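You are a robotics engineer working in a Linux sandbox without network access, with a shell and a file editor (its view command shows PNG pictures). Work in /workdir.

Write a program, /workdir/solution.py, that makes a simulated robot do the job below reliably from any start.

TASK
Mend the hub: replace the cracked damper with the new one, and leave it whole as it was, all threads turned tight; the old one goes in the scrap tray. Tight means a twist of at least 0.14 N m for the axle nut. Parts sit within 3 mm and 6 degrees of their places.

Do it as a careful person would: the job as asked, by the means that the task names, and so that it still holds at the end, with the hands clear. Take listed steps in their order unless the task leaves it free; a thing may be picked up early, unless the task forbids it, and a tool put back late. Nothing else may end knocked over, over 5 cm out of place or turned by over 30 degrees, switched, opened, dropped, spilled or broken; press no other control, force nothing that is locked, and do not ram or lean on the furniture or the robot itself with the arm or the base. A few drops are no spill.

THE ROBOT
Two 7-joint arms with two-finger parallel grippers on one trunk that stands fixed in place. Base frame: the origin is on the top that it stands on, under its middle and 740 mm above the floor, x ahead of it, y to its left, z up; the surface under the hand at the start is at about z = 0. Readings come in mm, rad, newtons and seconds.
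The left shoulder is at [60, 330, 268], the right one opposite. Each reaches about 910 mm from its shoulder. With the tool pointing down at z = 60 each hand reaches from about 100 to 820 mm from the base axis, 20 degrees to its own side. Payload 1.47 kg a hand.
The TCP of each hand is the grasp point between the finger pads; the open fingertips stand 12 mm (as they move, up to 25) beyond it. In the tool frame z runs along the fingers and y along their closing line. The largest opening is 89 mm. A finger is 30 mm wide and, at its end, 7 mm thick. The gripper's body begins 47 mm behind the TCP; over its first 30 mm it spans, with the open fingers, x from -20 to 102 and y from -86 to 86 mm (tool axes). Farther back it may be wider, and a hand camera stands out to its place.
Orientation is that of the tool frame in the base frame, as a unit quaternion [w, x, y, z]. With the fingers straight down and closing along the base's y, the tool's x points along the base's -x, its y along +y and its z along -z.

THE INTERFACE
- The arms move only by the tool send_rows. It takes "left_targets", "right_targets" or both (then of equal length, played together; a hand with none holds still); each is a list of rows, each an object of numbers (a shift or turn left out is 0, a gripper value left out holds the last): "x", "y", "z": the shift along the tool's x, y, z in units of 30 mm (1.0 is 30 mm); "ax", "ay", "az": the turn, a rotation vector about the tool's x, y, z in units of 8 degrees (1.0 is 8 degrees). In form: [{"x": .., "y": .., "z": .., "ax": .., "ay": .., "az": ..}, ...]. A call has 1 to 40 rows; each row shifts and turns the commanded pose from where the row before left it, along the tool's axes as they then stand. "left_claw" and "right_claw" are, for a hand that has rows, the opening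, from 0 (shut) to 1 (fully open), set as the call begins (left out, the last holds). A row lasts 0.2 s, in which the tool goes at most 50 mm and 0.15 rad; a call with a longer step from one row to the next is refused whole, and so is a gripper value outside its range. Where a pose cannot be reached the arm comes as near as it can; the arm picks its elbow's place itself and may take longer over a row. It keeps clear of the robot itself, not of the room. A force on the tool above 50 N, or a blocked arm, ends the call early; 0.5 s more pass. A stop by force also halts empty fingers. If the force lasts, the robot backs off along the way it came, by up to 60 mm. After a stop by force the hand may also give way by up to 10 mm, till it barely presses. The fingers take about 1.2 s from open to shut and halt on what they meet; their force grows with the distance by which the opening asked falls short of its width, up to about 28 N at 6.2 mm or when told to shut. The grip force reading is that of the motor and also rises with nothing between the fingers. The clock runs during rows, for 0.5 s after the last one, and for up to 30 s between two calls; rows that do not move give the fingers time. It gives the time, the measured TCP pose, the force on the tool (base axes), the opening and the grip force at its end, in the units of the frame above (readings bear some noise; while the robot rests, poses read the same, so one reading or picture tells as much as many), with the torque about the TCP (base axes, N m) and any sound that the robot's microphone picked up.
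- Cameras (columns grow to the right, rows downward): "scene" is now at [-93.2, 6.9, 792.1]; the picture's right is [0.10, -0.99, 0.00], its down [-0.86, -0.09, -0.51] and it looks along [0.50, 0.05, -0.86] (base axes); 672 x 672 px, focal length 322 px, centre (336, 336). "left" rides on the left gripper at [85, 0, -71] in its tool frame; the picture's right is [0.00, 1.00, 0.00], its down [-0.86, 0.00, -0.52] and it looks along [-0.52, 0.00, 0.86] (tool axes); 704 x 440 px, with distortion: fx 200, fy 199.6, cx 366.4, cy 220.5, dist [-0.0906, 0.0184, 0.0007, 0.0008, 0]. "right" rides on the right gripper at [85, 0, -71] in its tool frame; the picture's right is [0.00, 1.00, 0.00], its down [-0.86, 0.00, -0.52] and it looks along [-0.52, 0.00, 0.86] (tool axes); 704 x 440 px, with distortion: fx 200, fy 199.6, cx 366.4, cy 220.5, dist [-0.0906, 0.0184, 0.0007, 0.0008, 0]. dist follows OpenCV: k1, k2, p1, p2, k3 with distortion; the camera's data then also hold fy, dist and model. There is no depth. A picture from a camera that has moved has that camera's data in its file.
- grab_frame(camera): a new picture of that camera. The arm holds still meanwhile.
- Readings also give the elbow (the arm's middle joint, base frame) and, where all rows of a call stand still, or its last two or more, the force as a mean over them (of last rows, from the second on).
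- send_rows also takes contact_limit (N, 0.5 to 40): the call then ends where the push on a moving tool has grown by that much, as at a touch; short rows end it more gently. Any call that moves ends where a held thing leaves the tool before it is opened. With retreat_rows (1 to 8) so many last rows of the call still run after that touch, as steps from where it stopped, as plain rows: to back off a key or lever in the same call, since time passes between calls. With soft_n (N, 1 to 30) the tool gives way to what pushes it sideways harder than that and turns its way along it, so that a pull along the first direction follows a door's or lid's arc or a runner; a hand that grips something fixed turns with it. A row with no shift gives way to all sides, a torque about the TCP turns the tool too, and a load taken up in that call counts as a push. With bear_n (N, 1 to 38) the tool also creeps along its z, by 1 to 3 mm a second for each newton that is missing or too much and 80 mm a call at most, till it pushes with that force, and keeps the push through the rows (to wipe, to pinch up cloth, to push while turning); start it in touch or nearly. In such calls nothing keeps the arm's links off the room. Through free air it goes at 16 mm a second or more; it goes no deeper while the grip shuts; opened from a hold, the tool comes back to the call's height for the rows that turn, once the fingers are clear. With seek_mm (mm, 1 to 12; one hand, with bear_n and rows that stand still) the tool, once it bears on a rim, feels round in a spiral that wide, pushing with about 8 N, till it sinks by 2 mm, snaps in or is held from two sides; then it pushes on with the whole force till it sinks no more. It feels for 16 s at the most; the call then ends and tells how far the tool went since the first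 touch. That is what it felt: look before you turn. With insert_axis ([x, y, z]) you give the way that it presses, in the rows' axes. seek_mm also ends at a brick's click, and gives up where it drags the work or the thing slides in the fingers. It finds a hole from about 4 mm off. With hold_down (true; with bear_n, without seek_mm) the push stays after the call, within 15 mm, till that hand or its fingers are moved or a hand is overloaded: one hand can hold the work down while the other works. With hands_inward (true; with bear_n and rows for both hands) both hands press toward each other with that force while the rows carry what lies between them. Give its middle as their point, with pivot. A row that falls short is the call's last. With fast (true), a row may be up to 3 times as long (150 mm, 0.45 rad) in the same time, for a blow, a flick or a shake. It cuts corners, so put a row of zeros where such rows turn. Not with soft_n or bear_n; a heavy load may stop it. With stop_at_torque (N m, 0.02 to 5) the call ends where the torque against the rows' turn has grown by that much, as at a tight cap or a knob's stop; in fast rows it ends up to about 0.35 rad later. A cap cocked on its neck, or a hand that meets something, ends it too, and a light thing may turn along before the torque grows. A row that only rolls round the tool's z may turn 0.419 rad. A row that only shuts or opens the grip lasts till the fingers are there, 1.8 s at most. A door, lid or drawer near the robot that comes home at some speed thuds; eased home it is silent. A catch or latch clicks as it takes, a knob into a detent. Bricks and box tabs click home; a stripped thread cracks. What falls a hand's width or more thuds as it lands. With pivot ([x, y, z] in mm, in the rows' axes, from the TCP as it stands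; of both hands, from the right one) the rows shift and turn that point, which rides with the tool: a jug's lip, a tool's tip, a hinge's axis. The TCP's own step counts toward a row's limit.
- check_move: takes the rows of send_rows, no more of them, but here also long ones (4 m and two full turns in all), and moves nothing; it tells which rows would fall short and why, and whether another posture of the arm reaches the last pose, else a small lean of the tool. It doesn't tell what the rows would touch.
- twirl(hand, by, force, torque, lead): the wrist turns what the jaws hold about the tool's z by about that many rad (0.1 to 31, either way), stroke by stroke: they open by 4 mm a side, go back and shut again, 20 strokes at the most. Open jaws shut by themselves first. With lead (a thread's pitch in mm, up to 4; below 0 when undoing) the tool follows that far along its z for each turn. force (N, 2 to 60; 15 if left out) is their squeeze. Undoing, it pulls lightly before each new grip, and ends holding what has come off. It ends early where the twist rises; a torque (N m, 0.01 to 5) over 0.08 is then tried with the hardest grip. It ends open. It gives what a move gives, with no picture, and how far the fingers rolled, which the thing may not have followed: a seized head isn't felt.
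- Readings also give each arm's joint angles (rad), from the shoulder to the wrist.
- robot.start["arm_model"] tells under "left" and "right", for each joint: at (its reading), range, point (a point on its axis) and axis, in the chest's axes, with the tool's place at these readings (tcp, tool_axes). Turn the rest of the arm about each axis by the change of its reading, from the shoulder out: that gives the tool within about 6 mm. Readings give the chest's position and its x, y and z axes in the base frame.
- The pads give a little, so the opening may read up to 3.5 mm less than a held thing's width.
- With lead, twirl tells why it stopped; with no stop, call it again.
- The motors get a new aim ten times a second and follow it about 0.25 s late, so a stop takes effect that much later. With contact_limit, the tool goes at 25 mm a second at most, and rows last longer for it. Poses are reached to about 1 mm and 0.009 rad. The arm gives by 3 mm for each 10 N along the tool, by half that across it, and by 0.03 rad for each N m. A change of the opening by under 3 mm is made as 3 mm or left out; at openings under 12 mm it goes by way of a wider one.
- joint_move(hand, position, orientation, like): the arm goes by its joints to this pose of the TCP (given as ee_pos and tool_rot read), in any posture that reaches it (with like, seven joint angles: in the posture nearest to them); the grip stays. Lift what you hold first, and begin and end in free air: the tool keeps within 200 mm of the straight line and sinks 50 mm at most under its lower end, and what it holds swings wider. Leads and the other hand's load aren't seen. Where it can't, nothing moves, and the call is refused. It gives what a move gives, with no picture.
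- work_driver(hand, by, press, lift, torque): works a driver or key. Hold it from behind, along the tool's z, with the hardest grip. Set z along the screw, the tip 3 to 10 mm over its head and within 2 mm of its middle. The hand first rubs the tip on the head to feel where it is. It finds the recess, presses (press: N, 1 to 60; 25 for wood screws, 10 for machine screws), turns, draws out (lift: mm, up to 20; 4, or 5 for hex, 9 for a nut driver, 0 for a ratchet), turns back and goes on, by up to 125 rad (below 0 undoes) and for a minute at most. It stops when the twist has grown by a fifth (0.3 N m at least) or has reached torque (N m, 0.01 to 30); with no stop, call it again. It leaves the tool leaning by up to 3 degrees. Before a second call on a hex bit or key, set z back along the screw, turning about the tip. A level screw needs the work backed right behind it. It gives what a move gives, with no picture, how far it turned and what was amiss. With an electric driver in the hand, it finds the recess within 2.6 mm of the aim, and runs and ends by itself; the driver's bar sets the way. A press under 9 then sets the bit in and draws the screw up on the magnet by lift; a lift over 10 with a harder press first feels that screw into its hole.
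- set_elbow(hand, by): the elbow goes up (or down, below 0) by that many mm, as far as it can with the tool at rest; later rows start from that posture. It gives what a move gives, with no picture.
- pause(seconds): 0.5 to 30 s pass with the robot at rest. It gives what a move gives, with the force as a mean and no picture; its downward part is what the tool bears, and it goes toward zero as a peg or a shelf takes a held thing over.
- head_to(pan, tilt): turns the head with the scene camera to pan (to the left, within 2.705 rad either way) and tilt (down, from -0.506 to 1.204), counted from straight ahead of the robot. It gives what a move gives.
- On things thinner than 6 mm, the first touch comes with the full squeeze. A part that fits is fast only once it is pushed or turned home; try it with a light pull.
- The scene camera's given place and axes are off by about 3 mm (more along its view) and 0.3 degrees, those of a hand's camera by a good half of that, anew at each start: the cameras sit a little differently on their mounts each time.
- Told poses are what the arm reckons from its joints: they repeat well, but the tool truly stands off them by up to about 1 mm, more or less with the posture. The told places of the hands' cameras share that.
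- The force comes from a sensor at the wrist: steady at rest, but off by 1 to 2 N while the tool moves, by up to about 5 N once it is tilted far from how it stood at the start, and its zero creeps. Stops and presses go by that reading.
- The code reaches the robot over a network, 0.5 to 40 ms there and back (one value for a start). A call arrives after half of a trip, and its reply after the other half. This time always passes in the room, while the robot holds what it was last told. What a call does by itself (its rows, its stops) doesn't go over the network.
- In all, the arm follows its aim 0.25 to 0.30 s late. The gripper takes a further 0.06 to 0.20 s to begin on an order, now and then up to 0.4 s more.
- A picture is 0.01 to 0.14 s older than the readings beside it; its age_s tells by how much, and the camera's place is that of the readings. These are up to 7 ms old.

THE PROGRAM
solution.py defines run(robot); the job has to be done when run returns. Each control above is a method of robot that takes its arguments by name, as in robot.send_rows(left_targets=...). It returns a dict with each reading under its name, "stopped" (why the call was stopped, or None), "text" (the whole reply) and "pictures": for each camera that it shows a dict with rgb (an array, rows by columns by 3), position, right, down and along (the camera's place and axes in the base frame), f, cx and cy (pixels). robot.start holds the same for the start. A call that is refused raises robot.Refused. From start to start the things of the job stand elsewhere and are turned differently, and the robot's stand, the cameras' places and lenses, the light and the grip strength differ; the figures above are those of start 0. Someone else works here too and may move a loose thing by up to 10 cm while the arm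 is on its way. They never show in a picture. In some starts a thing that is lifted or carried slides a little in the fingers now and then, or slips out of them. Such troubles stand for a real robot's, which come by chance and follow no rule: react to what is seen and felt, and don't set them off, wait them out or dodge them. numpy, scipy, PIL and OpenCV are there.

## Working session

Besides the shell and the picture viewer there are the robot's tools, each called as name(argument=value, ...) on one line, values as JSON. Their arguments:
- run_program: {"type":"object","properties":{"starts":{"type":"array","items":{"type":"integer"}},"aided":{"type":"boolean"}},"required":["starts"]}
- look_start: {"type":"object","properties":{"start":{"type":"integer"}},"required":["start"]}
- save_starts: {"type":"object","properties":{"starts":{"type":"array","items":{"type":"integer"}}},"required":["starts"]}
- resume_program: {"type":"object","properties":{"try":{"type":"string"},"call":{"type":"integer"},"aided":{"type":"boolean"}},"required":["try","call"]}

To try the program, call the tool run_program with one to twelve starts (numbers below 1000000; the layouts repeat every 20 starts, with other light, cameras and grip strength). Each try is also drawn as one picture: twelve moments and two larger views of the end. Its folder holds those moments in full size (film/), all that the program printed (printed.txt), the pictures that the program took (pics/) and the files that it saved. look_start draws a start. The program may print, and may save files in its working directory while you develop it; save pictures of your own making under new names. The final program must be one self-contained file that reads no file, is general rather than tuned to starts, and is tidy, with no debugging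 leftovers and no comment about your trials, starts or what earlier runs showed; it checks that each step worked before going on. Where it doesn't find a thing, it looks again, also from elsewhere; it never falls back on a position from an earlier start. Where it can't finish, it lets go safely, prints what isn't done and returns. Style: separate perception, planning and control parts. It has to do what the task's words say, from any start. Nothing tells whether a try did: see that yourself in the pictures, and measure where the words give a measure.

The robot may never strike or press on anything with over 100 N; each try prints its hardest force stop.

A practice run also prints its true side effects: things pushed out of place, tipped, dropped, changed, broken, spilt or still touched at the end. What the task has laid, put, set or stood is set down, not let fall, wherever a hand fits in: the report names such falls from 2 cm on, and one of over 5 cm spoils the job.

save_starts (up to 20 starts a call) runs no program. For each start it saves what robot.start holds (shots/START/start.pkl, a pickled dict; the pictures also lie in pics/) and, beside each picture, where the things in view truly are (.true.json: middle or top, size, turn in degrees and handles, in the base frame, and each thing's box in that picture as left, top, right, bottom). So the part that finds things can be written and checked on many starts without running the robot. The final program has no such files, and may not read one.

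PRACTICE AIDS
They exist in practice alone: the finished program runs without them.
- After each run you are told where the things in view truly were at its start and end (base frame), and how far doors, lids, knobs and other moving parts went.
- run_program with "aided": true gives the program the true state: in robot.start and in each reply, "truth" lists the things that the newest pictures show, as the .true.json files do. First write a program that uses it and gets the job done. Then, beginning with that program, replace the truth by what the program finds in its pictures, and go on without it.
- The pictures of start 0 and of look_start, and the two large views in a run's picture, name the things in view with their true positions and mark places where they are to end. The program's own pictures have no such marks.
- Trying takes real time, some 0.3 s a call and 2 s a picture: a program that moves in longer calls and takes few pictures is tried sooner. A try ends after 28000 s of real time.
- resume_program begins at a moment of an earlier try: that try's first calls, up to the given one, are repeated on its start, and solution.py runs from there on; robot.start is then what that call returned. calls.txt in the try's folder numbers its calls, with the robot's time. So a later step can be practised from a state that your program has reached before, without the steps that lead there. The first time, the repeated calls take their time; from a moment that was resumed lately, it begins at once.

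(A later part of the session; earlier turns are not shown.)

```bash
cd /workdir && cat src/10_geometry.py src/20_parts.py
```

```text
"""Mend the hub: take it apart, swap the cracked damper for the new one, and build it up again.

Lengths are in mm and forces in N. Angles are in degrees unless a name says otherwise.
A pose is a 4 x 4 matrix. The file has four parts: models, perception, planning and control.
"""
import math
from contextlib import suppress
from copy import copy
from dataclasses import dataclass, replace
from functools import lru_cache, partial
from itertools import product

import cv2
import numpy as np
from scipy.ndimage import maximum_filter
from scipy.spatial import ConvexHull
from scipy.spatial.transform import Rotation


# ======================================================================================
# Models: frames, and the shapes of the parts
# ======================================================================================

def turn(axis, degrees):
    return small_move(degrees * np.eye(6)[3 + "xyz".index(axis)])


def shift(x=0.0, y=0.0, z=0.0):
    pose = np.eye(4)
    pose[:3, 3] = x, y, z
    return pose


def upright(x, y, z, yaw=0.0):
    return shift(x, y, z) @ turn("z", yaw)


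def raised(pose, height):
    return shift(z=height) @ pose


def backed(tool, distance):
    """A tool pose drawn back along its fingers."""
    return tool @ shift(z=-distance)


def spun(pose, angle):
    """A pose turned about the vertical through its origin."""
    return shift(*pose[:3, 3]) @ turn("z", angle) @ shift(*-pose[:3, 3]) @ pose


def small_move(step):
    """The pose made of a shift step[:3] and a rotation vector step[3:]."""
    pose = shift(*step[:3])
    pose[:3, :3] = cv2.Rodrigues(np.radians(np.asarray(step[3:], float)))[0]
    return pose


def step_between(start, goal):
    """The step that small_move turns into the way from start to goal."""
    way = inverse(start) @ goal
    return np.r_[way[:3, 3], np.degrees(Rotation.from_matrix(way[:3, :3]).as_rotvec())]


def apply(pose, points):
    return np.asarray(points, float) @ pose[:3, :3].T + pose[:3, 3]


def inverse(pose):
    return np.linalg.inv(pose)


def heading(pose):
    """The turn about the vertical of a pose whose z points more or less up or down."""
    up = math.copysign(1.0, pose[2, 2])
    return math.degrees(math.atan2(pose[1, 0] - up * pose[0, 1], pose[0, 0] + up * pose[1, 1]))


def tilt(pose):
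    return math.degrees(math.acos(np.clip(pose[2, 2], -1.0, 1.0)))


def wrap(angle, period=360.0):
    return (angle + period / 2) % period - period / 2


def apart(a, b):
    """The level distance between two poses."""
    return float(np.linalg.norm(a[:2, 3] - b[:2, 3]))


def alike(a, b, within):
    """Whether two poses differ by less than so many mm and degrees."""
    return np.abs(step_between(a, b)).max() < within


def ring(radius, z, count=32, centre=(0.0, 0.0), phase=0.0):
    angles = np.radians(phase) + np.arange(count) * 2 * np.pi / count
    return np.c_[centre[0] + radius * np.cos(angles), centre[1] + radius * np.sin(angles), np.full(count, z)]


def prism(radius, low, high, **options):
    return np.vstack([ring(radius, low, **options), ring(radius, high, **options)])


def block(xs, ys, zs):
    return np.stack(np.meshgrid(xs, ys, zs, indexing="ij"), axis=-1).reshape(-1, 3).astype(float)


class Shape:
    """A rigid thing as convex solids, with closed outlines marked on its level faces.

    Edges are kept as sample points with their direction and the normals of the two faces
    that meet there. Plain solids hide edges but show none of their own. Hollow ones are
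    plain, and other things may lie in them.
    """

    def __init__(self, solids=(), marks=(), plain=(), hollow=(), spacing=1.5):
        self.hulls = [ConvexHull(points) for points in [*solids, *plain, *hollow]]
        self.planes = [np.unique(hull.equations.round(5), axis=0) for hull in self.hulls]
        self.filled = self.planes[:len(solids) + len(plain)]
        self.corners = np.vstack([hull.points for hull in self.hulls])
        self.centres = np.array([hull.points.mean(axis=0) for hull in self.hulls])
        self.radii = np.array([np.linalg.norm(hull.points - hull.points.mean(axis=0), axis=1).max() for hull in self.hulls])
        edges = []
        for hull in self.hulls[:len(solids)]:
            normals = hull.equations[:, :3]
            for face, neighbours in enumerate(hull.neighbors):
                for k, other in enumerate(neighbours):
                    if other > face and normals[face] @ normals[other] < 0.9999:
                        a, b = hull.points[np.delete(hull.simplices[face], k)]
                        edges.append((a, b, normals[face], normals[other], normals[face] @ normals[other] < 0.8))
        for outline, facing in marks:
            normal = np.array([0.0, 0.0, facing])
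            edges += [(a, b, normal, normal, True) for a, b in zip(outline, np.roll(outline, -1, axis=0))]
        samples = []
        for a, b, first, second, sharp in edges:
            length = np.linalg.norm(b - a)
            count = max(1, round(length / spacing))
            samples += [[*(a + (b - a) * (i + 0.5) / count), *((b - a) / length), *first, *second, sharp]
                        for i in range(count)]
        samples = np.array(samples, float).reshape(-1, 13)
        points, _, first, second = np.split(samples[:, :12], 4, axis=1)
        flush = self.holds(points + 0.2 * (first - second)) | self.holds(points + 0.2 * (second - first))
        samples = samples[~flush | self.holds(points + 0.2 * (first + second)) | (first == second).all(axis=1)]
        self.points, self.tangents, self.first, self.second = np.split(samples[:, :12], 4, axis=1)
        self.sharp = samples[:, 12] > 0

    def drawn_in(self, points):
        """Points of the surface, moved a little way into the body."""
        return 0.8 * points + 0.2 * self.corners.mean(axis=0)

    def holds(self, points, depth=0.0):
        return np.any([(points @ planes[:, :3].T + planes[:, 3]).max(axis=1) < -depth for planes in self.filled], axis=0)

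    def hides(self, eye, points, margin):
        """Which points lie behind this shape, grown by margin, as seen from eye (all in its frame)."""
        hidden, sight, centres = np.zeros(len(points), bool), points - eye, self.centres - eye
        along, square = centres @ sight.T, (sight * sight).sum(axis=1)
        share = np.clip(along / square, 0, 1)
        near = (centres * centres).sum(axis=1)[:, None] - share * (2 * along - share * square) < (self.radii[:, None] + 2) ** 2
        for index in np.flatnonzero(near.any(axis=1)):
            planes, rays = self.planes[index], near[index] & ~hidden
            slope = planes[:, :3] @ sight[rays].T + 1e-9
            crossing = (margin - planes[:, :3] @ eye - planes[:, 3])[:, None] / slope
            hidden[rays] = np.where(slope < 0, crossing, 0.0).max(axis=0) < np.where(slope > 0, crossing, 1.0).min(axis=0)
        return hidden

    def edges(self, pose, eye, screens=()):
        """The points and directions (own frame) of the edges seen from eye past (shape, pose) screens."""
        local_eye = apply(inverse(pose), eye)
        sight = local_eye - self.points
        first, second = (sight * self.first).sum(1) > 0, (sight * self.second).sum(1) > 0
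        keep = np.flatnonzero((first != second) | (first & self.sharp))
        keep = keep[~self.hides(local_eye, self.points[keep], -0.25)]
        for shape, place in screens:
            into = inverse(place)
            keep = keep[~shape.hides(apply(into, eye), apply(into @ pose, self.points[keep]), 0.8)]
        return self.points[keep], self.tangents[keep]


SPROCKET_TOP, PLATE_BOTTOM = 38.7, 20.5
LEVEL, UPSIDE_DOWN = np.eye(4), turn("x", 180)


def polar(radius, angle):
    return radius * math.cos(math.radians(angle)), radius * math.sin(math.radians(angle))


def bore(radius, height):
    return [(ring(radius, height, 24), 1), (ring(radius, 0.0, 24), -1)]


def carrier_shape(whole=True):
    """The sprocket with a boss and bolts on top, and a plate with a spigot and vanes beneath. Or only what is round of that."""
    top, bottom, plate = SPROCKET_TOP, SPROCKET_TOP - 6, PLATE_BOTTOM
    solids = [np.vstack([ring(23.85, top, 64), ring(23.2, 53.0, 64)]), prism(13.0, 14.0, plate)]
    marks = [(ring(radius, 55.0, count), 1) for radius, count in ((18.3, 48), (10.9, 32), (6.3, 20))]
    marks += [(ring(67.0, plate, 64), -1), (ring(6.5, 14.0, 20), -1)]
    plain = [prism(76.0, bottom, top), prism(67.0, plate, top), prism(18.3, top, 55.0)]
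    if whole:
        teeth = [polar(radius, 10 * tooth + angle) for tooth in range(36)
                 for angle, radius in ((-1.5, 69.4), (1.5, 69.4), (4.3, 76.0), (5.7, 76.0))]
        vane = np.vstack([block((31.3, 53.7), (-half, half), (z,)) for half, z in ((3.0, 0.0), (4.7, plate))])
        marks += [(np.array([(x, y, z) for x, y in teeth]), facing) for z, facing in ((top, 1), (bottom, -1))]
        marks += [(ring(6.45, top, 12, polar(56.9, angle)), 1) for angle in range(0, 360, 45)]
        solids += [prism(6.2, top, top + 5.5, count=6, centre=polar(40.4, angle)) for angle in range(45, 360, 90)]
        solids += [apply(turn("z", angle), vane) for angle in range(0, 360, 90)]
    return Shape(solids, marks, plain, spacing=2.5 if whole else 1.5)


def damper_shape(squeeze=1.0):
    """Two rubber blocks and the bridge that joins them. The origin lies 40 mm out from the axle, along x."""
    def layer(side, z, inset):
        outer, inner, gap, slot = 57.0 - inset, 26.4 + inset, 5.5 + inset, 2.6 + inset / 2
        arc = np.linspace(math.asin(slot / outer), math.pi / 4 - math.asin(gap / outer), 5)
        ends = (math.asin(slot / inner), math.pi / 4 - math.asin(gap / inner))
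        return [(radius * math.cos(angle) - 40, side * squeeze * radius * math.sin(angle), z)
                for radius, angles in ((outer, arc), (inner, ends)) for angle in angles]

    blocks = [np.array([point for z, inset in ((0, 1.4), (4, 0), (21, 0), (24, 1.4)) for point in layer(side, z, inset)])
              for side in (1, -1)]
    return Shape([*blocks, block((-6.3, 8.9), (-3.35, 3.35), (19, 24))])


def tray_shape():
    walls = [block((-70, 70), (side * 46, side * 50), (0, 28)) for side in (1, -1)]
    walls += [block((side * 66, side * 70), (-46, 46), (0, 28)) for side in (1, -1)]
    return Shape([*walls, block((-66, 66), (-46, 46), (0, 4))], spacing=4.0)


FULL_OPENING, CAMERA = 89.0, (85.0, 0.0, -71.0)
SLACK = 12.0


def finger_reach(width):
    """How far the fingertips stand beyond the TCP at this opening."""
    return math.sqrt(60.0 ** 2 - ((width - 14) / 2) ** 2) - 34.8


def hand_down(x, y, z, direction):
    """The tool pose with the fingers straight down and the camera standing out in this direction."""
    return upright(x, y, z, direction) @ turn("x", 180)


def finger_points(width, side, profile):
    """Corners of one finger in the tool frame, from (back from the tip, out from the pad) pairs."""
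    return np.array([(x, side * (width / 2 + out), finger_reach(width) - back)
                     for back, out in profile for x in (-15, 0, 15)])


def hand_shape(width):
    """What of the hand stands in its own camera's way."""
    profiles = (((0, 0), (0, 7), (18, 11), (48, 0), (48, 11)), ((42, 0), (40, 17), (80, 42), (90, 0)))
    fingers = [finger_points(width, side, profile) for side in (1, -1) for profile in profiles]
    return Shape(plain=[*fingers, block((-40, 15), (-58, 58), (-120, -44))])


@lru_cache(maxsize=64)
def hand_points(width):
    """Points on the outside of fingers, body, camera and wrist, in the tool frame."""
    backs = np.arange(0, 88, 5)
    profile = [(0, 0), *zip(backs, np.interp(backs, (0, 18, 30, 42, 55, 68, 85), (7, 11, 11, 18, 25, 35, 42)))]
    return np.vstack([finger_points(width, 1, profile), finger_points(width, -1, profile),
                      block((-22, 0, 22), np.linspace(-45, 45, 7), (-47,)),
                      block((-40, 40), (-40, -20, 0, 20, 40), (-80,)),
                      block(np.linspace(30, 104, 7), (-16, 0, 16), (-68,)),
                      *(ring(50, -back, 8) for back in range(120, 300, 40))])


@dataclass(frozen=True, eq=False)
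class Grip:
    """A way to hold a part."""
    tool: np.ndarray              # the tool's pose in the part's frame
    width: float
    opening: float                # with which the fingers come in
    drawback: float = 0.0
    slack: float = 0.0            # how far above its place the part may be let go, for the fingertips' sake
    feel: float = 0.0             # how much farther the fingertips go, to touch what the part lies on


def pinches(width, opening, tips, directions, x=0.0, asides=(0,), leans=(0,), drawback=0.0, feel=0.0):
    """Grips from above, with the fingertips at the given height in the part's frame."""
    return tuple(Grip(hand_down(x, 0, tips, direction) @ turn("y", lean) @ shift(aside, 0, -finger_reach(width)), width, opening,
                      drawback + abs(aside) / 10, feel=feel) for direction, aside, lean in product(directions, asides, leans))


def pinches_round(width, opening, frames, depths):
    """Grips that close along the y of a frame and come from all round it, the tips so deep past its origin."""
    ways = [frame @ turn("y", angle) @ turn("z", flip) for frame in frames for angle in range(0, 360, 15) for flip in (0, 180)]
    return tuple(Grip(way @ shift(aside, 0, depth - finger_reach(width)), width, opening,
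                      1 + (max(depths) - depth) / 5 + abs(aside) / 20, slack=SLACK)
                 for way in ways for depth in depths for aside in (-7, 0, 7))


def diameters(height, angles):
    return [upright(0, 0, height, angle) for angle in angles]


@dataclass(frozen=True, eq=False)
class Part:
    """A thing on the bench. Its origin is the middle of its underside."""
    name: str
    shape: Shape
    colour: str
    period: float                 # the turn after which it looks the same; 0 if it is round
    seat: float = 0.0             # the height of its underside on the whole hub
    grips: tuple = ()             # the grips with which it can be fitted
    spare_grips: tuple = ()       # further grips, for where it lies awkwardly
    attitudes: tuple = (LEVEL,)   # the ways in which it can rest, from upright to the farthest from that
    underside_grips: tuple = ()   # grips from which the other hand can take it over, to turn it upright
    weight: float = 0.0
    squeezed: Shape = None        # its shape in the fingers, if it is soft
    core: Shape = None            # its round features, if it is first sought by these alone

    @property
    def height(self):
        return float(self.shape.corners[:, 2].max())

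    @property
    def radius(self):
        return float(np.linalg.norm(self.shape.corners[:, :2], axis=1).max())

    def middle(self, pose):
        return apply(pose, (0.0, 0.0, self.height / 2))

    def likeness(self, pose):
        """How near a pose comes to each of the attitudes, from -1 to 1."""
        return [attitude[2, :3] @ pose[2, :3] for attitude in self.attitudes]

    def twins(self, pose):
        """The poses in which it looks just as in this one. A round part also looks the same end for end."""
        ends = [pose] if self.period else [pose, pose @ shift(z=self.height) @ UPSIDE_DOWN]
        return [end @ turn("z", angle) for end in ends for angle in range(0, 360, self.period or 2)]

    def plainest(self, pose):
        """The twin of a pose that is nearest to an attitude."""
        return max(self.twins(pose), key=lambda twin: max(self.likeness(twin)))

    def nearest(self, pose, other):
        """The twin of a pose that is turned least from another pose."""
        return max(self.twins(pose), key=lambda twin: np.sum(twin[:3, :3] * other[:3, :3]))

    def leanings(self):
        """Attitudes some 30 degrees apart that cover the ways in which it may lean."""
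        slopes = range(0, round(max(60, *map(tilt, self.attitudes))) + 1, 30)
        counts = [1 if self.core else max(1, round(math.sin(math.radians(slope)) * self.period / 30)) for slope in slopes]
        return [turn("y", slope) @ turn("z", self.period * k / count) for slope, count in zip(slopes, counts) for k in range(count)]

    def resting(self, attitude):
        """Its pose when it lies on the level z = 0 in this attitude, its middle over the origin."""
        return shift(*-self.middle(attitude)[:2], -apply(attitude, self.shape.corners)[:, 2].min()) @ attitude


ALL_ROUND = range(0, 360, 30)
NUT = Part("axle nut", Shape([prism(10.95, 1.8, 13, count=6), prism(12.2, 0, 1.8)], bore(5.9, 13), spacing=1.2),
           "brass", 60, 167.5, pinches(19.0, 36, 2.5, range(0, 360, 60)),
           pinches_round(19.0, 36, diameters(6.5, (0, 60, 120)), (0, 2.5, 5))
           + pinches_round(21.5, 36, diameters(6.5, (90,)), (0, 2.5, 5)),
           (LEVEL, turn("x", 90), turn("y", 90), UPSIDE_DOWN))
WASHER = Part("washer", Shape([prism(13.95, 0, 2.5, count=48)], bore(6.7, 2.5), spacing=1.2), "brass", 0, 165.0,
              pinches(28.0, 40, -4.0, ALL_ROUND)
              + pinches(28.0, 35, -0.5, ALL_ROUND, asides=(-7, 0, 7), drawback=2.0, feel=1.5))
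COLLAR = Part("collar", Shape([prism(10.9, 0, 18, count=40)], bore(6.8, 18), spacing=1.2),
              "steel", 0, 147.0, pinches(22.0, 38, 4.0, ALL_ROUND),
              pinches_round(22.0, 36, diameters(9, range(0, 180, 30)), (0, 3, 6)), (LEVEL, turn("y", 90)))
CARRIER = Part("sprocket carrier", carrier_shape(), "steel", 90, 92.0, pinches(47.5, 64, 40.5, range(0, 360, 90)),
               pinches(47.5, 64, 44.0, range(0, 360, 90), leans=(-15, 15), drawback=2.0), (LEVEL, UPSIDE_DOWN),
               tuple(replace(grip, tool=UPSIDE_DOWN @ grip.tool)
                     for grip in pinches(26.0, 34, -PLATE_BOTTOM, range(0, 360, 90), feel=1.5)),
               weight=6.8, core=carrier_shape(whole=False))
NEW_DAMPER = Part("new damper", damper_shape(), "black", 360, 88.0, pinches(70.0, 81, 16.0, (0, 180), x=14.0),
                  pinches_round(70.0, 84, [shift(4, 0, 12)], (-3, 3, 9))
                  + pinches_round(34.0, 50, [upright(0, 0, 12, 90)], (-4, 2, 8))
                  + pinches_round(24.0, 40, [shift(2, 0, 12) @ turn("x", 90)], (0, 10)),
                  (LEVEL, turn("y", 90), turn("y", -90), turn("x", 90) @ turn("z", 45), turn("x", -90) @ turn("z", -45),
                   UPSIDE_DOWN), squeezed=damper_shape(0.96))
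OLD_DAMPER = replace(NEW_DAMPER, name="cracked damper", colour="tan", spare_grips=(),  # scrap may be put down in any way
                     grips=NEW_DAMPER.grips + tuple(replace(grip, drawback=grip.drawback + 5) for grip in NEW_DAMPER.spare_grips))
TRAY = Part("scrap tray", tray_shape(), "red", 180)
REST = Part("washer rest", Shape([block((-25, 25), (-3, 3), (0, 7))]), "tan", 180)

# The hub on its block, and the board. Their frame lies on the bench under the axle, with x away from the robot.
BOARD_TOP, BLOCK_TOP, RIM_TOP, AXLE_TOP = 12.0, 34.5, 103.0, 184.0
BOARD_X, BOARD_Y = (-82.0, 218.0), (-400.0, 400.0)
REST_PLACE = shift(48, -332, BOARD_TOP)
TRAY_FLOOR = 4.0
THREAD_PITCH, THREAD_START = 1.25, 174.5
POCKETS = [upright(0, 0, NEW_DAMPER.seat, angle) @ shift(40) for angle in range(45, 360, 90)]
HUB = Shape([block((-79.7, 79.7), (-79.7, 79.7), (BOARD_TOP, BLOCK_TOP))],
            [(ring(radius, z, 64), 1) for radius, z in ((74.1, 86.8), (25.5, 107.0), (15.9, 107.0))],
            [prism(74, BLOCK_TOP, 86.7), prism(25.4, 86.7, 106.9), prism(6.0, RIM_TOP, AXLE_TOP, count=12)],
            [prism(63.5, 86.7, RIM_TOP)], spacing=2.5)
```

```bash
cd /workdir && cat src/30_vision.py
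```

```text
# ======================================================================================
# Perception
# ======================================================================================

GOOD_MATCH, FAIR_MATCH = 0.42, 0.3


def edge_tensor(image):
    """For each pixel the edge energy, and its two parts by doubled direction."""
    across, down = (cv2.Scharr(image, -1, dx, 1 - dx) / 32 for dx in (1, 0))
    xx, yy, xy = (across * across).sum(2), (down * down).sum(2), (across * down).sum(2)
    return np.dstack([xx + yy, xx - yy, 2 * xy])


class View:
    """A picture with its camera, and the edge strength in it by direction."""

    def __init__(self, picture, bias=np.eye(4), mount=np.eye(4), screens=(), cast=(0.0, 0.0)):
        self.rgb = np.asarray(picture["rgb"])[:, :, :3].astype(np.float32)
        left, _, right = np.linalg.svd(np.column_stack([picture[k] for k in ("right", "down", "along")]))
        self.told = shift(*picture["position"])
        self.told[:3, :3] = left @ right
        self.pose = bias @ self.told @ mount
        self.focal = np.array([picture["f"], picture.get("fy", picture["f"])], float)
        self.middle = np.array([picture["cx"], picture["cy"]], float) - 0.5
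        self.distortion = np.array(picture.get("dist", np.zeros(5)), float)
        self.screens, self.cast = list(screens), cast
        self.tone = cv2.GaussianBlur(np.sqrt(self.rgb + 4.0), (0, 0), 0.7)
        self.tensor = edge_tensor(self.tone)
        self.grain = float(np.median(self.tensor[..., 0]))
        self.open = np.pad(np.ones(np.subtract(self.rgb.shape[:2], 6), np.float32), 3)

    @property
    def eye(self):
        return self.pose[:3, 3]

    def project(self, points, pose=None):
        pose = self.pose if pose is None else pose
        seen = (np.asarray(points, float) - pose[:3, 3]) @ pose[:3, :3]
        depth = np.maximum(seen[..., 2], 1e-3)
        x, y = np.clip(seen[..., 0] / depth, -4, 4), np.clip(seen[..., 1] / depth, -4, 4)
        k1, k2, p1, p2, k3 = self.distortion
        r2 = x * x + y * y
        gain = 1 + r2 * (k1 + r2 * (k2 + r2 * k3))
        bent = np.stack([x * gain + 2 * p1 * x * y + p2 * (r2 + 2 * x * x),
                         y * gain + p1 * (r2 + 2 * y * y) + 2 * p2 * x * y], axis=-1)
        return bent * self.focal + self.middle

    def inside(self, pixels, border=3):
        height, width = self.rgb.shape[:2]
        return ((pixels > border) & (pixels < (width - 1 - border, height - 1 - border))).all(axis=-1)

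    def outline(self, shape, pose, screens=()):
        """The visible edge points of a shape (own frame), their pixels and their normals in the picture."""
        points, tangents = shape.edges(pose, self.eye, [*self.screens, *screens])
        pixels = self.project(apply(pose, points))
        along = self.project(apply(pose, points + 0.2 * tangents)) - pixels
        length = np.linalg.norm(along, axis=1)
        keep = self.inside(pixels) & (length > 0.3 * np.median(length) if len(length) else True)
        normals = along[keep, ::-1] * (1, -1) / length[keep, None]
        return points[keep], pixels[keep], normals

    def without(self, things):
        """A copy in which the edges of known things are blanked out."""
        view, drawn = copy(self), np.zeros_like(self.open)
        for shape, pose in things:
            others = [thing for thing in things if thing[1] is not pose]
            _, pixels, normals = self.outline(shape, pose, others)
            for a, b in zip(*(np.round(pixels + step * normals[:, ::-1] * (1, -1)).astype(int).tolist() for step in (-1.5, 1.5))):
                cv2.line(drawn, a, b, 1.0, 2)
        view.open = self.open * (1 - drawn)
        view.tensor = self.tensor * view.open[..., None]
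        return view


def sample(image, pixels):
    """Bilinear samples of an image at a rows x columns x 2 array of pixels."""
    pixels = pixels.astype(np.float32)
    return cv2.remap(image, pixels[..., 0], pixels[..., 1], cv2.INTER_LINEAR)


def agreement(view, pixels, normals):
    """From -1 to 1: how clearly an edge with the given normal runs through each pixel."""
    total, even, odd = np.moveaxis(sample(view.tensor, pixels), -1, 0)
    nx, ny = normals[..., 0], normals[..., 1]
    return (even * (nx * nx - ny * ny) + odd * 2 * nx * ny) / (total + 4 * view.grain + 0.01)


def match(view, shape, pose, screens=()):
    """How well a shape at a pose explains the picture's edges; less where little of it is in view."""
    _, pixels, normals = view.outline(shape, pose, screens)
    if len(pixels) < 15:
        return 0.0
    share = len(pixels) / len(shape.edges(pose, view.eye)[0])
    return float(agreement(view, pixels[None], normals).mean()) * min(1.0, math.sqrt(share / 0.4))


def nearest_edges(view, pixels, normals, reach):
    """For each pixel the distance along its normal to the likeliest edge, and a weight for it."""
    steps = np.linspace(-reach - 1, reach + 1, 41)
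    line = pixels[:, None] + normals[:, None] * steps[None, :, None]
    total, even, odd = np.moveaxis(sample(view.tensor, line), -1, 0)
    nx, ny = normals[:, :1], normals[:, 1:]
    strength = np.sqrt(np.maximum(total + even * (nx * nx - ny * ny) + odd * 2 * nx * ny, 0) / 2)
    peak = np.zeros_like(strength)
    peak[:, 1:-1] = (strength[:, 1:-1] >= strength[:, :-2]) & (strength[:, 1:-1] > strength[:, 2:])
    merit = peak * np.maximum(agreement(view, line, normals[:, None]), 0) * np.sqrt(strength)
    best = (merit * np.exp(-(steps / reach) ** 2)).argmax(axis=1)
    crest = np.maximum(strength - 0.6 * strength[np.arange(len(best)), best, None], 0)
    crest *= np.abs(steps - steps[best, None]) < 1.3
    distance = (crest * steps).sum(1) / (crest.sum(1) + 1e-9)
    found = pixels + normals * distance[:, None]
    weight = np.maximum(agreement(view, found[None], normals)[0], 0) * (merit.max(axis=1) > 0)
    return distance, weight


def refine(scene, spread, reaches=(4.0, 3.0, 2.0, 1.5, 1.5), start=0.0):
    """Fit numbers, each expected within its spread of 0, so that the scene's edges meet the pictures'.

    scene(numbers) lists (view, camera pose, shape, shape pose, screens). Returns the numbers.
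    """
    spread = np.asarray(spread, float)
    numbers = np.zeros(len(spread)) + start
    for reach in reaches:
        ties = []
        for view, camera, shape, pose, screens in scene(numbers):
            view.pose = camera
            points, pixels, normals = view.outline(shape, pose, screens)
            distance, weight = nearest_edges(view, pixels, normals, reach) if len(points) else (np.zeros(0),) * 2
            ties.append((points, normals, (pixels * normals).sum(1) + distance, weight))

        def misses(trial):
            return np.concatenate([(view.project(apply(pose, points), camera) * normals).sum(1) - goal
                                   for (view, camera, _, pose, _), (points, normals, goal, _)
                                   in zip(scene(trial), ties)])

        trust = np.concatenate([tie[3] for tie in ties])
        miss = misses(numbers)
        slopes = np.column_stack([(misses(numbers + 0.01 * unit) - miss) / 0.01 for unit in np.eye(len(spread))])
        step = np.zeros(len(spread))
        for _ in range(4):
            weight = trust / (1 + ((miss + slopes @ step) / (0.35 * reach)) ** 2)
            step = -np.linalg.solve(slopes.T @ (slopes * weight[:, None]) + np.diag(spread ** -2.0),
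                                    slopes.T @ (miss * weight) + numbers / spread ** 2)
        numbers = numbers + step
    return numbers


def fit(views, shape, pose, screens=(), spread=(4, 4, 0.3, 0.01, 0.01, 6), **options):
    """The pose near the given one that suits the views best. spread: how far it may shift and turn, in base axes."""
    cameras = [view.pose for view in views]

    def moved(step):
        return shift(*pose[:3, 3]) @ small_move(step) @ shift(*-pose[:3, 3]) @ pose

    return moved(refine(lambda step: [(view, camera, shape, moved(step), screens)
                                      for view, camera in zip(views, cameras)], spread, **options))


class Overhead:
    """A picture redrawn as seen from straight above, on a level square round a point."""

    def __init__(self, view, middle, half, size, detail):
        self.eye, self.middle = view.eye, middle
        self.cell = max(0.9 * np.linalg.norm(view.eye - middle) / view.focal[0], size / detail)
        self.rim = math.ceil(1.7 * size / self.cell)
        self.span = self.rim + math.ceil(half / self.cell)
        steps = np.arange(-self.span, self.span + 1) * self.cell
        pixels = view.project(middle + block(steps, steps, [0]).reshape(len(steps), -1, 3).swapaxes(0, 1))
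        tensor = edge_tensor(sample(view.tone, pixels))
        slopes = tensor[..., 1:] / (tensor[..., :1] + 6 * view.grain + 0.02) * sample(view.open, pixels)[..., None]
        self.planes = cv2.split(cv2.GaussianBlur(slopes.astype(np.float32), (0, 0), 0.8))

    def cells(self, points):
        """Where points show, counted from the middle."""
        sight = points - self.eye
        return (self.eye[:2] + sight[..., :2] * (self.middle[2] - self.eye[2]) / sight[..., 2:] - self.middle[:2]) / self.cell

    def scores(self, shape, pose):
        """How well the shape's outline suits the picture when it is slid to each cell."""
        points, tangents = shape.edges(pose, self.eye)
        places = self.cells(apply(pose, points))
        along = self.cells(apply(pose, points + 0.2 * tangents)) - places
        doubled, length = 2 * np.arctan2(along[:, 0], -along[:, 1]), np.linalg.norm(along, axis=1)
        column, row = np.clip(np.round(places).astype(int).T + self.rim, 0, 2 * self.rim)
        kernels = np.zeros((2, 2 * self.rim + 1, 2 * self.rim + 1), np.float32)
        for kernel, weights in zip(kernels, (np.cos(doubled), np.sin(doubled))):
            np.add.at(kernel, (row, column), weights * length / length.sum())
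        return sum(cv2.filter2D(plane, -1, kernel) for plane, kernel in zip(self.planes, kernels))


def sightings(views, shape, poses, half, rise, detail):
    """Scores and poses where the views show a shape in one of the poses, shifted by up to half across and rise up."""
    seen = apply(poses[0], shape.edges(poses[0], views[0].eye)[0])
    middle = np.r_[np.mean([apply(pose, shape.corners.mean(axis=0)) for pose in poses], axis=0)[:2], np.median(seen[:, 2])]
    size = np.linalg.norm(seen - middle, axis=1).max()
    plans = [Overhead(view, middle, half + rise, size, detail) for view in views]
    cell = min(plan.cell for plan in plans)
    across, up = (np.arange(-round(far / step), round(far / step) + 1) * step for far, step in ((half, cell), (rise, 2 * cell)))
    shifts = block(across, across, up).reshape(len(across), -1, 3)
    lookups = [plan.cells(middle + shifts) + plan.span for plan in plans]
    scores = np.array([np.mean([sample(plan.scores(shape, pose), lookup) for plan, lookup in zip(plans, lookups)], axis=0)
                       for pose in poses])
    best = scores.max(axis=0)
    return [(best[row, column], shift(*shifts[row, column]) @ poses[scores[:, row, column].argmax()])
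            for row, column in np.argwhere((best >= maximum_filter(best, (7, 7 * len(up)))) & (best > 0.12))]


def likeliest(found, count):
    return [pose for _, pose in sorted(found, key=lambda entry: -entry[0])[:count]]


def guesses(view, shape, poses, half, detail=35):
    """Sightings within half of the given poses. Wide fields are cut into tiles, as the slant of view changes."""
    tiles = math.ceil(half / (45 if detail > 20 else 60))
    offsets = (2 * np.arange(tiles) + 1 - tiles) * half / tiles
    return [entry for offset in block(offsets, offsets, [0]) if view.inside(view.project(poses[0][:3, 3] + offset), -20)
            for entry in sightings([view], shape, [shift(*offset) @ pose for pose in poses], half / tiles, 0, detail)]


def possible(view, part, found, things, count):
    """The likeliest of some sightings, well apart, that have the part's colour and are neither in known things nor behind them."""
    poses = []
    for pose in likeliest(found, 400):
        if (len(poses) < count and all(np.linalg.norm(part.middle(pose) - part.middle(other)) > 8 for other in poses)
                and len(view.outline(part.shape, pose, things)[0]) > 0.35 * len(part.shape.edges(pose, view.eye)[0]) > 0
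                and not edge_on(view, part, pose) and not clashes(part, pose, things) and has_colour(view, part, pose, things)):
            poses.append(pose)
    return poses


def edge_on(view, part, pose):
    """Whether a part that is sought by its circles is seen so aslant that straight lines would pass for them."""
    sight = view.eye - part.middle(pose)
    return part.core is not None and abs(sight @ pose[:3, 2]) < 0.3 * np.linalg.norm(sight)


def colours_on(view, shape, pose, screens):
    points = shape.drawn_in(view.outline(shape, pose, screens)[0])
    return sample(view.rgb, view.project(apply(pose, points))[None])[0]


def tint(view, shape, pose, screens=()):
    """The logarithms of red over green and of green over blue on a thing, less the camera's cast."""
    colours = np.log(colours_on(view, shape, pose, screens) + 3.0)
    return np.median(colours[:, :2] - colours[:, 1:], axis=0) - view.cast


def has_colour(view, part, pose, screens=()):
    """Whether the thing at a pose has the part's colour. Brass may be bleached by glare."""
    red, yellow = tint(view, part.shape, pose, screens)
    glare = (colours_on(view, part.shape, pose, screens).max(axis=1) > 225).mean() > 0.25
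    return {"red": red > 0.45, "brass": yellow - red > (-0.02 if glare else 0.16), "tan": 0.14 < red + yellow < 0.65,
            "black": red + yellow < 0.14, "steel": red + yellow < 0.4}[part.colour]


def contrast(view, part, pose):
    """From 0 to 0.4: how much a part at this pose would stand out in colour from most of what is round it."""
    if part.core:  # it is large enough to be told by its edges alone
        return 0.15
    pixels = view.project(apply(pose, part.shape.corners))
    oval = ring(1, 0, 16)[:, :2] @ np.linalg.cholesky(np.cov(pixels.T) + np.eye(2) / 10).T
    colours = np.log(sample(view.rgb, pixels.mean(axis=0) + np.multiply.outer((0.3, 0.7, 2.1), oval)) + 6.0)
    steps = colours[2] - np.median(colours[:2], axis=(0, 1))
    return min(np.percentile(np.linalg.norm(1.4 * steps - 1.2 * steps.mean(axis=1, keepdims=True), axis=1), 25), 0.4)


def merit(views, part, pose, screens):
    """How well views bear out a part at a pose; 0 if what lies there has another colour."""
    scores = [match(view, part.shape, pose, screens) for view in views]
    best = views[np.argmax(scores)]
    return float(np.mean(scores)) if max(scores) > 0 and has_colour(best, part, pose, screens) else 0.0


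def best_of(views, part, poses, screens, least):
    """Of some poses the one that the views bear out best, or None if they bear out none."""
    score, pose = max([(merit(views, part, pose, screens), pose) for pose in poses], key=lambda entry: entry[0], default=(0, None))
    return pose if score > least else None


def clashes(part, pose, things):
    """Whether a part at this pose would stick in the bench or in the things on it."""
    points = apply(pose, part.shape.drawn_in(part.shape.points[::4]))
    inside = [shape.holds(apply(inverse(place), points), 2.0) for shape, place in things]
    return np.any([points[:, 2] < -2, *inside], axis=0).mean() > 0.2


def looks(part, pose, arc):
    """A pose turned about the vertical through all the looks that this gives the part. Each step moves its rim by about arc."""
    period = 360 if abs(pose[2, 2]) < 0.99 else 0 if part.core else part.period
    step, middle = 24 if part.core else min(24, math.degrees(arc / part.radius)), shift(*part.middle(pose))
    return [middle @ turn("z", angle) @ inverse(middle) @ pose for angle in np.arange(0, period, step)] or [pose]


def sought(part):
    """The shape to slide over a picture."""
    return part.core or part.shape


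def settle(views, part, seed, screens, **options):
    """A part's pose, fitted from a sighting."""
    if part.core:
        core = fit(views, part.core, seed, screens, **options)
        seed = max((core @ turn("z", angle) for angle in np.arange(-part.period / 2, part.period / 2, 1.5)),
                   key=lambda pose: sum(match(view, part.shape, pose, screens) for view in views))
    return fit(views, part.shape, seed, screens, **options)


def find(view, part, centre, half, screens=(), count=4):
    """The pose of a part that lies like centre and within half of it, or None if the view shows none."""
    found = guesses(view, sought(part), looks(part, centre, 3.9), half)
    seeds = [centre, *possible(view, part, found, screens, count)]
    return best_of([view], part, [settle([view], part, seed, screens) for seed in seeds], screens, GOOD_MATCH)


def suspects(view, part, fields, things):
    """Where a view may show a fallen part, the likeliest first. A field is a level pose, its half width and attitudes."""
    view = view.without(things)
    found = [(score + contrast(view, part, pose), pose) for centre, half, attitudes in fields for attitude in attitudes
             for score, pose in guesses(view, sought(part), looks(part, centre @ part.resting(attitude), 9.6), half, 16)
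             if score > 0.22]
    poses = [settle([view], part, seed, things, spread=(4, 4, 2, 4, 4, 6), reaches=(5, 4, 3, 2, 1.5))
             for seed in possible(view, part, found, things, 24)]
    rated = [(merit([view], part, pose, things) + contrast(view, part, pose), pose) for pose in poses]
    return likeliest([entry for entry in rated if entry[0] > 0.58], len(rated))


def locate(views, part, suspect, things):
    """The pose of a part that lies or leans in any way near a suspect, from close views; None if they show none."""
    blanked, middle = [view.without(things) for view in views], part.middle(suspect)

    def rating(pose):
        edges = min(merit(views, part, pose, things), merit(blanked, part, pose, things) + 0.1)
        return edges + min(0.08, 0.4 * np.mean([contrast(view, part, pose) for view in views]))

    def best(attitudes, give, favour):
        found = []
        for attitude in attitudes:
            poses = looks(part, shift(*middle - part.middle(attitude)) @ attitude, 9.6)
            found += sorted(sightings(blanked, sought(part), poses, 25, 20, 16), key=lambda entry: -entry[0])[:1]
        poses = [settle(blanked, part, seed, things, spread=(3, 3, 3, give, give, 6), reaches=(7, 6, 5, 4, 3, 2, 1.5))
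                 for seed in likeliest([entry for entry in found if not clashes(part, entry[1], things)], 6)]
        return [(rating(pose) + favour, pose) for pose in poses if not clashes(part, pose, things)]

    rated = best(part.attitudes, 0.01, 0.03) + best(part.leanings(), 10, 0.0)
    found = likeliest([entry for entry in rated if entry[0] > 0.52], 1)
    if found and part.attitudes[-1] is UPSIDE_DOWN:
        found.append(fit(views, part.shape, found[0] @ shift(z=part.height) @ UPSIDE_DOWN, things, (1, 1, 1, 0.01, 0.01, 1)))
    return best_of(views, part, found, things, 0.0)


def confirm(view, part, seat, screens):
    """The pose of a part that its seat holds in place, or None if the view does not show it there."""
    turns = range(-30, 30, 10) if part is NUT else [0]
    spread = (0.1, 0.1, 0.1, 0.01, 0.01, 6 if part is NUT else 0.3)
    poses = [fit([view], part.shape, seat @ turn("z", angle), screens, spread) for angle in turns]
    return best_of([view], part, poses, screens, FAIR_MATCH)


def calibrate(views, carrier, screens):
    """From views of the sprocket all round: the camera's error on its mount, and the sprocket's pose."""
    def scene(numbers):
        return [(view, shift(*numbers[10 + 3 * i:13 + 3 * i]) @ view.told @ small_move(numbers[:6]),
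                 CARRIER.shape, carrier @ upright(*numbers[6:10]), screens) for i, view in enumerate(views)]

    def offset(view):
        seen = find(view, CARRIER, carrier, 30)
        return np.zeros(3) if seen is None else (carrier - seen + view.pose - view.told)[:3, 3]

    numbers = refine(scene, [2, 2, 2, 0.2, 0.2, 0.2, 5, 5, 0.3, 2] + [0.1] * 3 * len(views), (3, 3, 2, 1.5, 1.5),
                     start=np.concatenate([np.zeros(10), *map(offset, views)]))
    return small_move(numbers[:6]), carrier @ upright(*numbers[6:10])


def held_pose(view, part, tool, held, screens):
    """A part's pose in the tool frame, or None. It may have slid or swung in the fingers, but that needs clear evidence.

    A soft part swings more readily.
    """
    shape, expected = part.squeezed or part.shape, tool @ held
    cases = [(abs(angle) / 300, spun(expected, angle), (1, 1, 0.1, 0.1, 0.1, 1.5)) for angle in (0, -4, 4)]
    cases += [(0.06, raised(expected, -slide), (1, 1, 3, 0.2, 0.2, 1.5)) for slide in (-4, 3, 6, 9, 12)]
    cases += [(0.11 if part.squeezed else 0.2, tool @ shift(*held[:3, 3]) @ turn("y", swing) @ shift(*-held[:3, 3]) @ held,
               (1.5, 1.5, 3, 4, 4, 1.5)) for swing in (-24, -12, 0, 12, 24)]
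    fits = [(doubt, fit([view], shape, seed, screens, spread)) for doubt, seed, spread in cases]
    pose = likeliest([(match(view, shape, pose, screens) - doubt, pose) for doubt, pose in fits], 1)[0]
    return inverse(tool) @ pose if match(view, shape, pose, screens) > FAIR_MATCH else None


def hub_pose(view, hub, covered, screens):
    """The hub's pose near the given one, or None. When it is covered, its sprocket stands in for it."""
    shape, height = (CARRIER.shape, CARRIER.seat) if covered else (HUB, 0.0)
    pose = fit([view], shape, raised(hub, height), screens, (3, 3, 0.1, 0.01, 0.01, 2))
    if match(view, shape, pose, screens) < GOOD_MATCH:
        seeds = likeliest(guesses(view, shape, [spun(raised(hub, height), angle) for angle in (0, -3, 3)], 25), 1)
        pose = fit([view], shape, (*seeds, pose)[0], screens, (3, 3, 0.1, 0.01, 0.01, 2))
    if match(view, shape, pose, screens) < GOOD_MATCH:
        return None
    return upright(*pose[:2, 3], 0.0, heading(hub if covered else pose))


def cracked_pocket(view, hub):
    """The pocket (hub frame) whose damper is tan and not black, or None if none stands out."""
    warmth = [tint(view, NEW_DAMPER.shape, hub @ pocket, [(HUB, hub)]).sum() for pocket in POCKETS]
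    order = np.argsort(warmth)
    return POCKETS[order[-1]] if warmth[order[-1]] - warmth[order[-2]] > 0.2 else None
```

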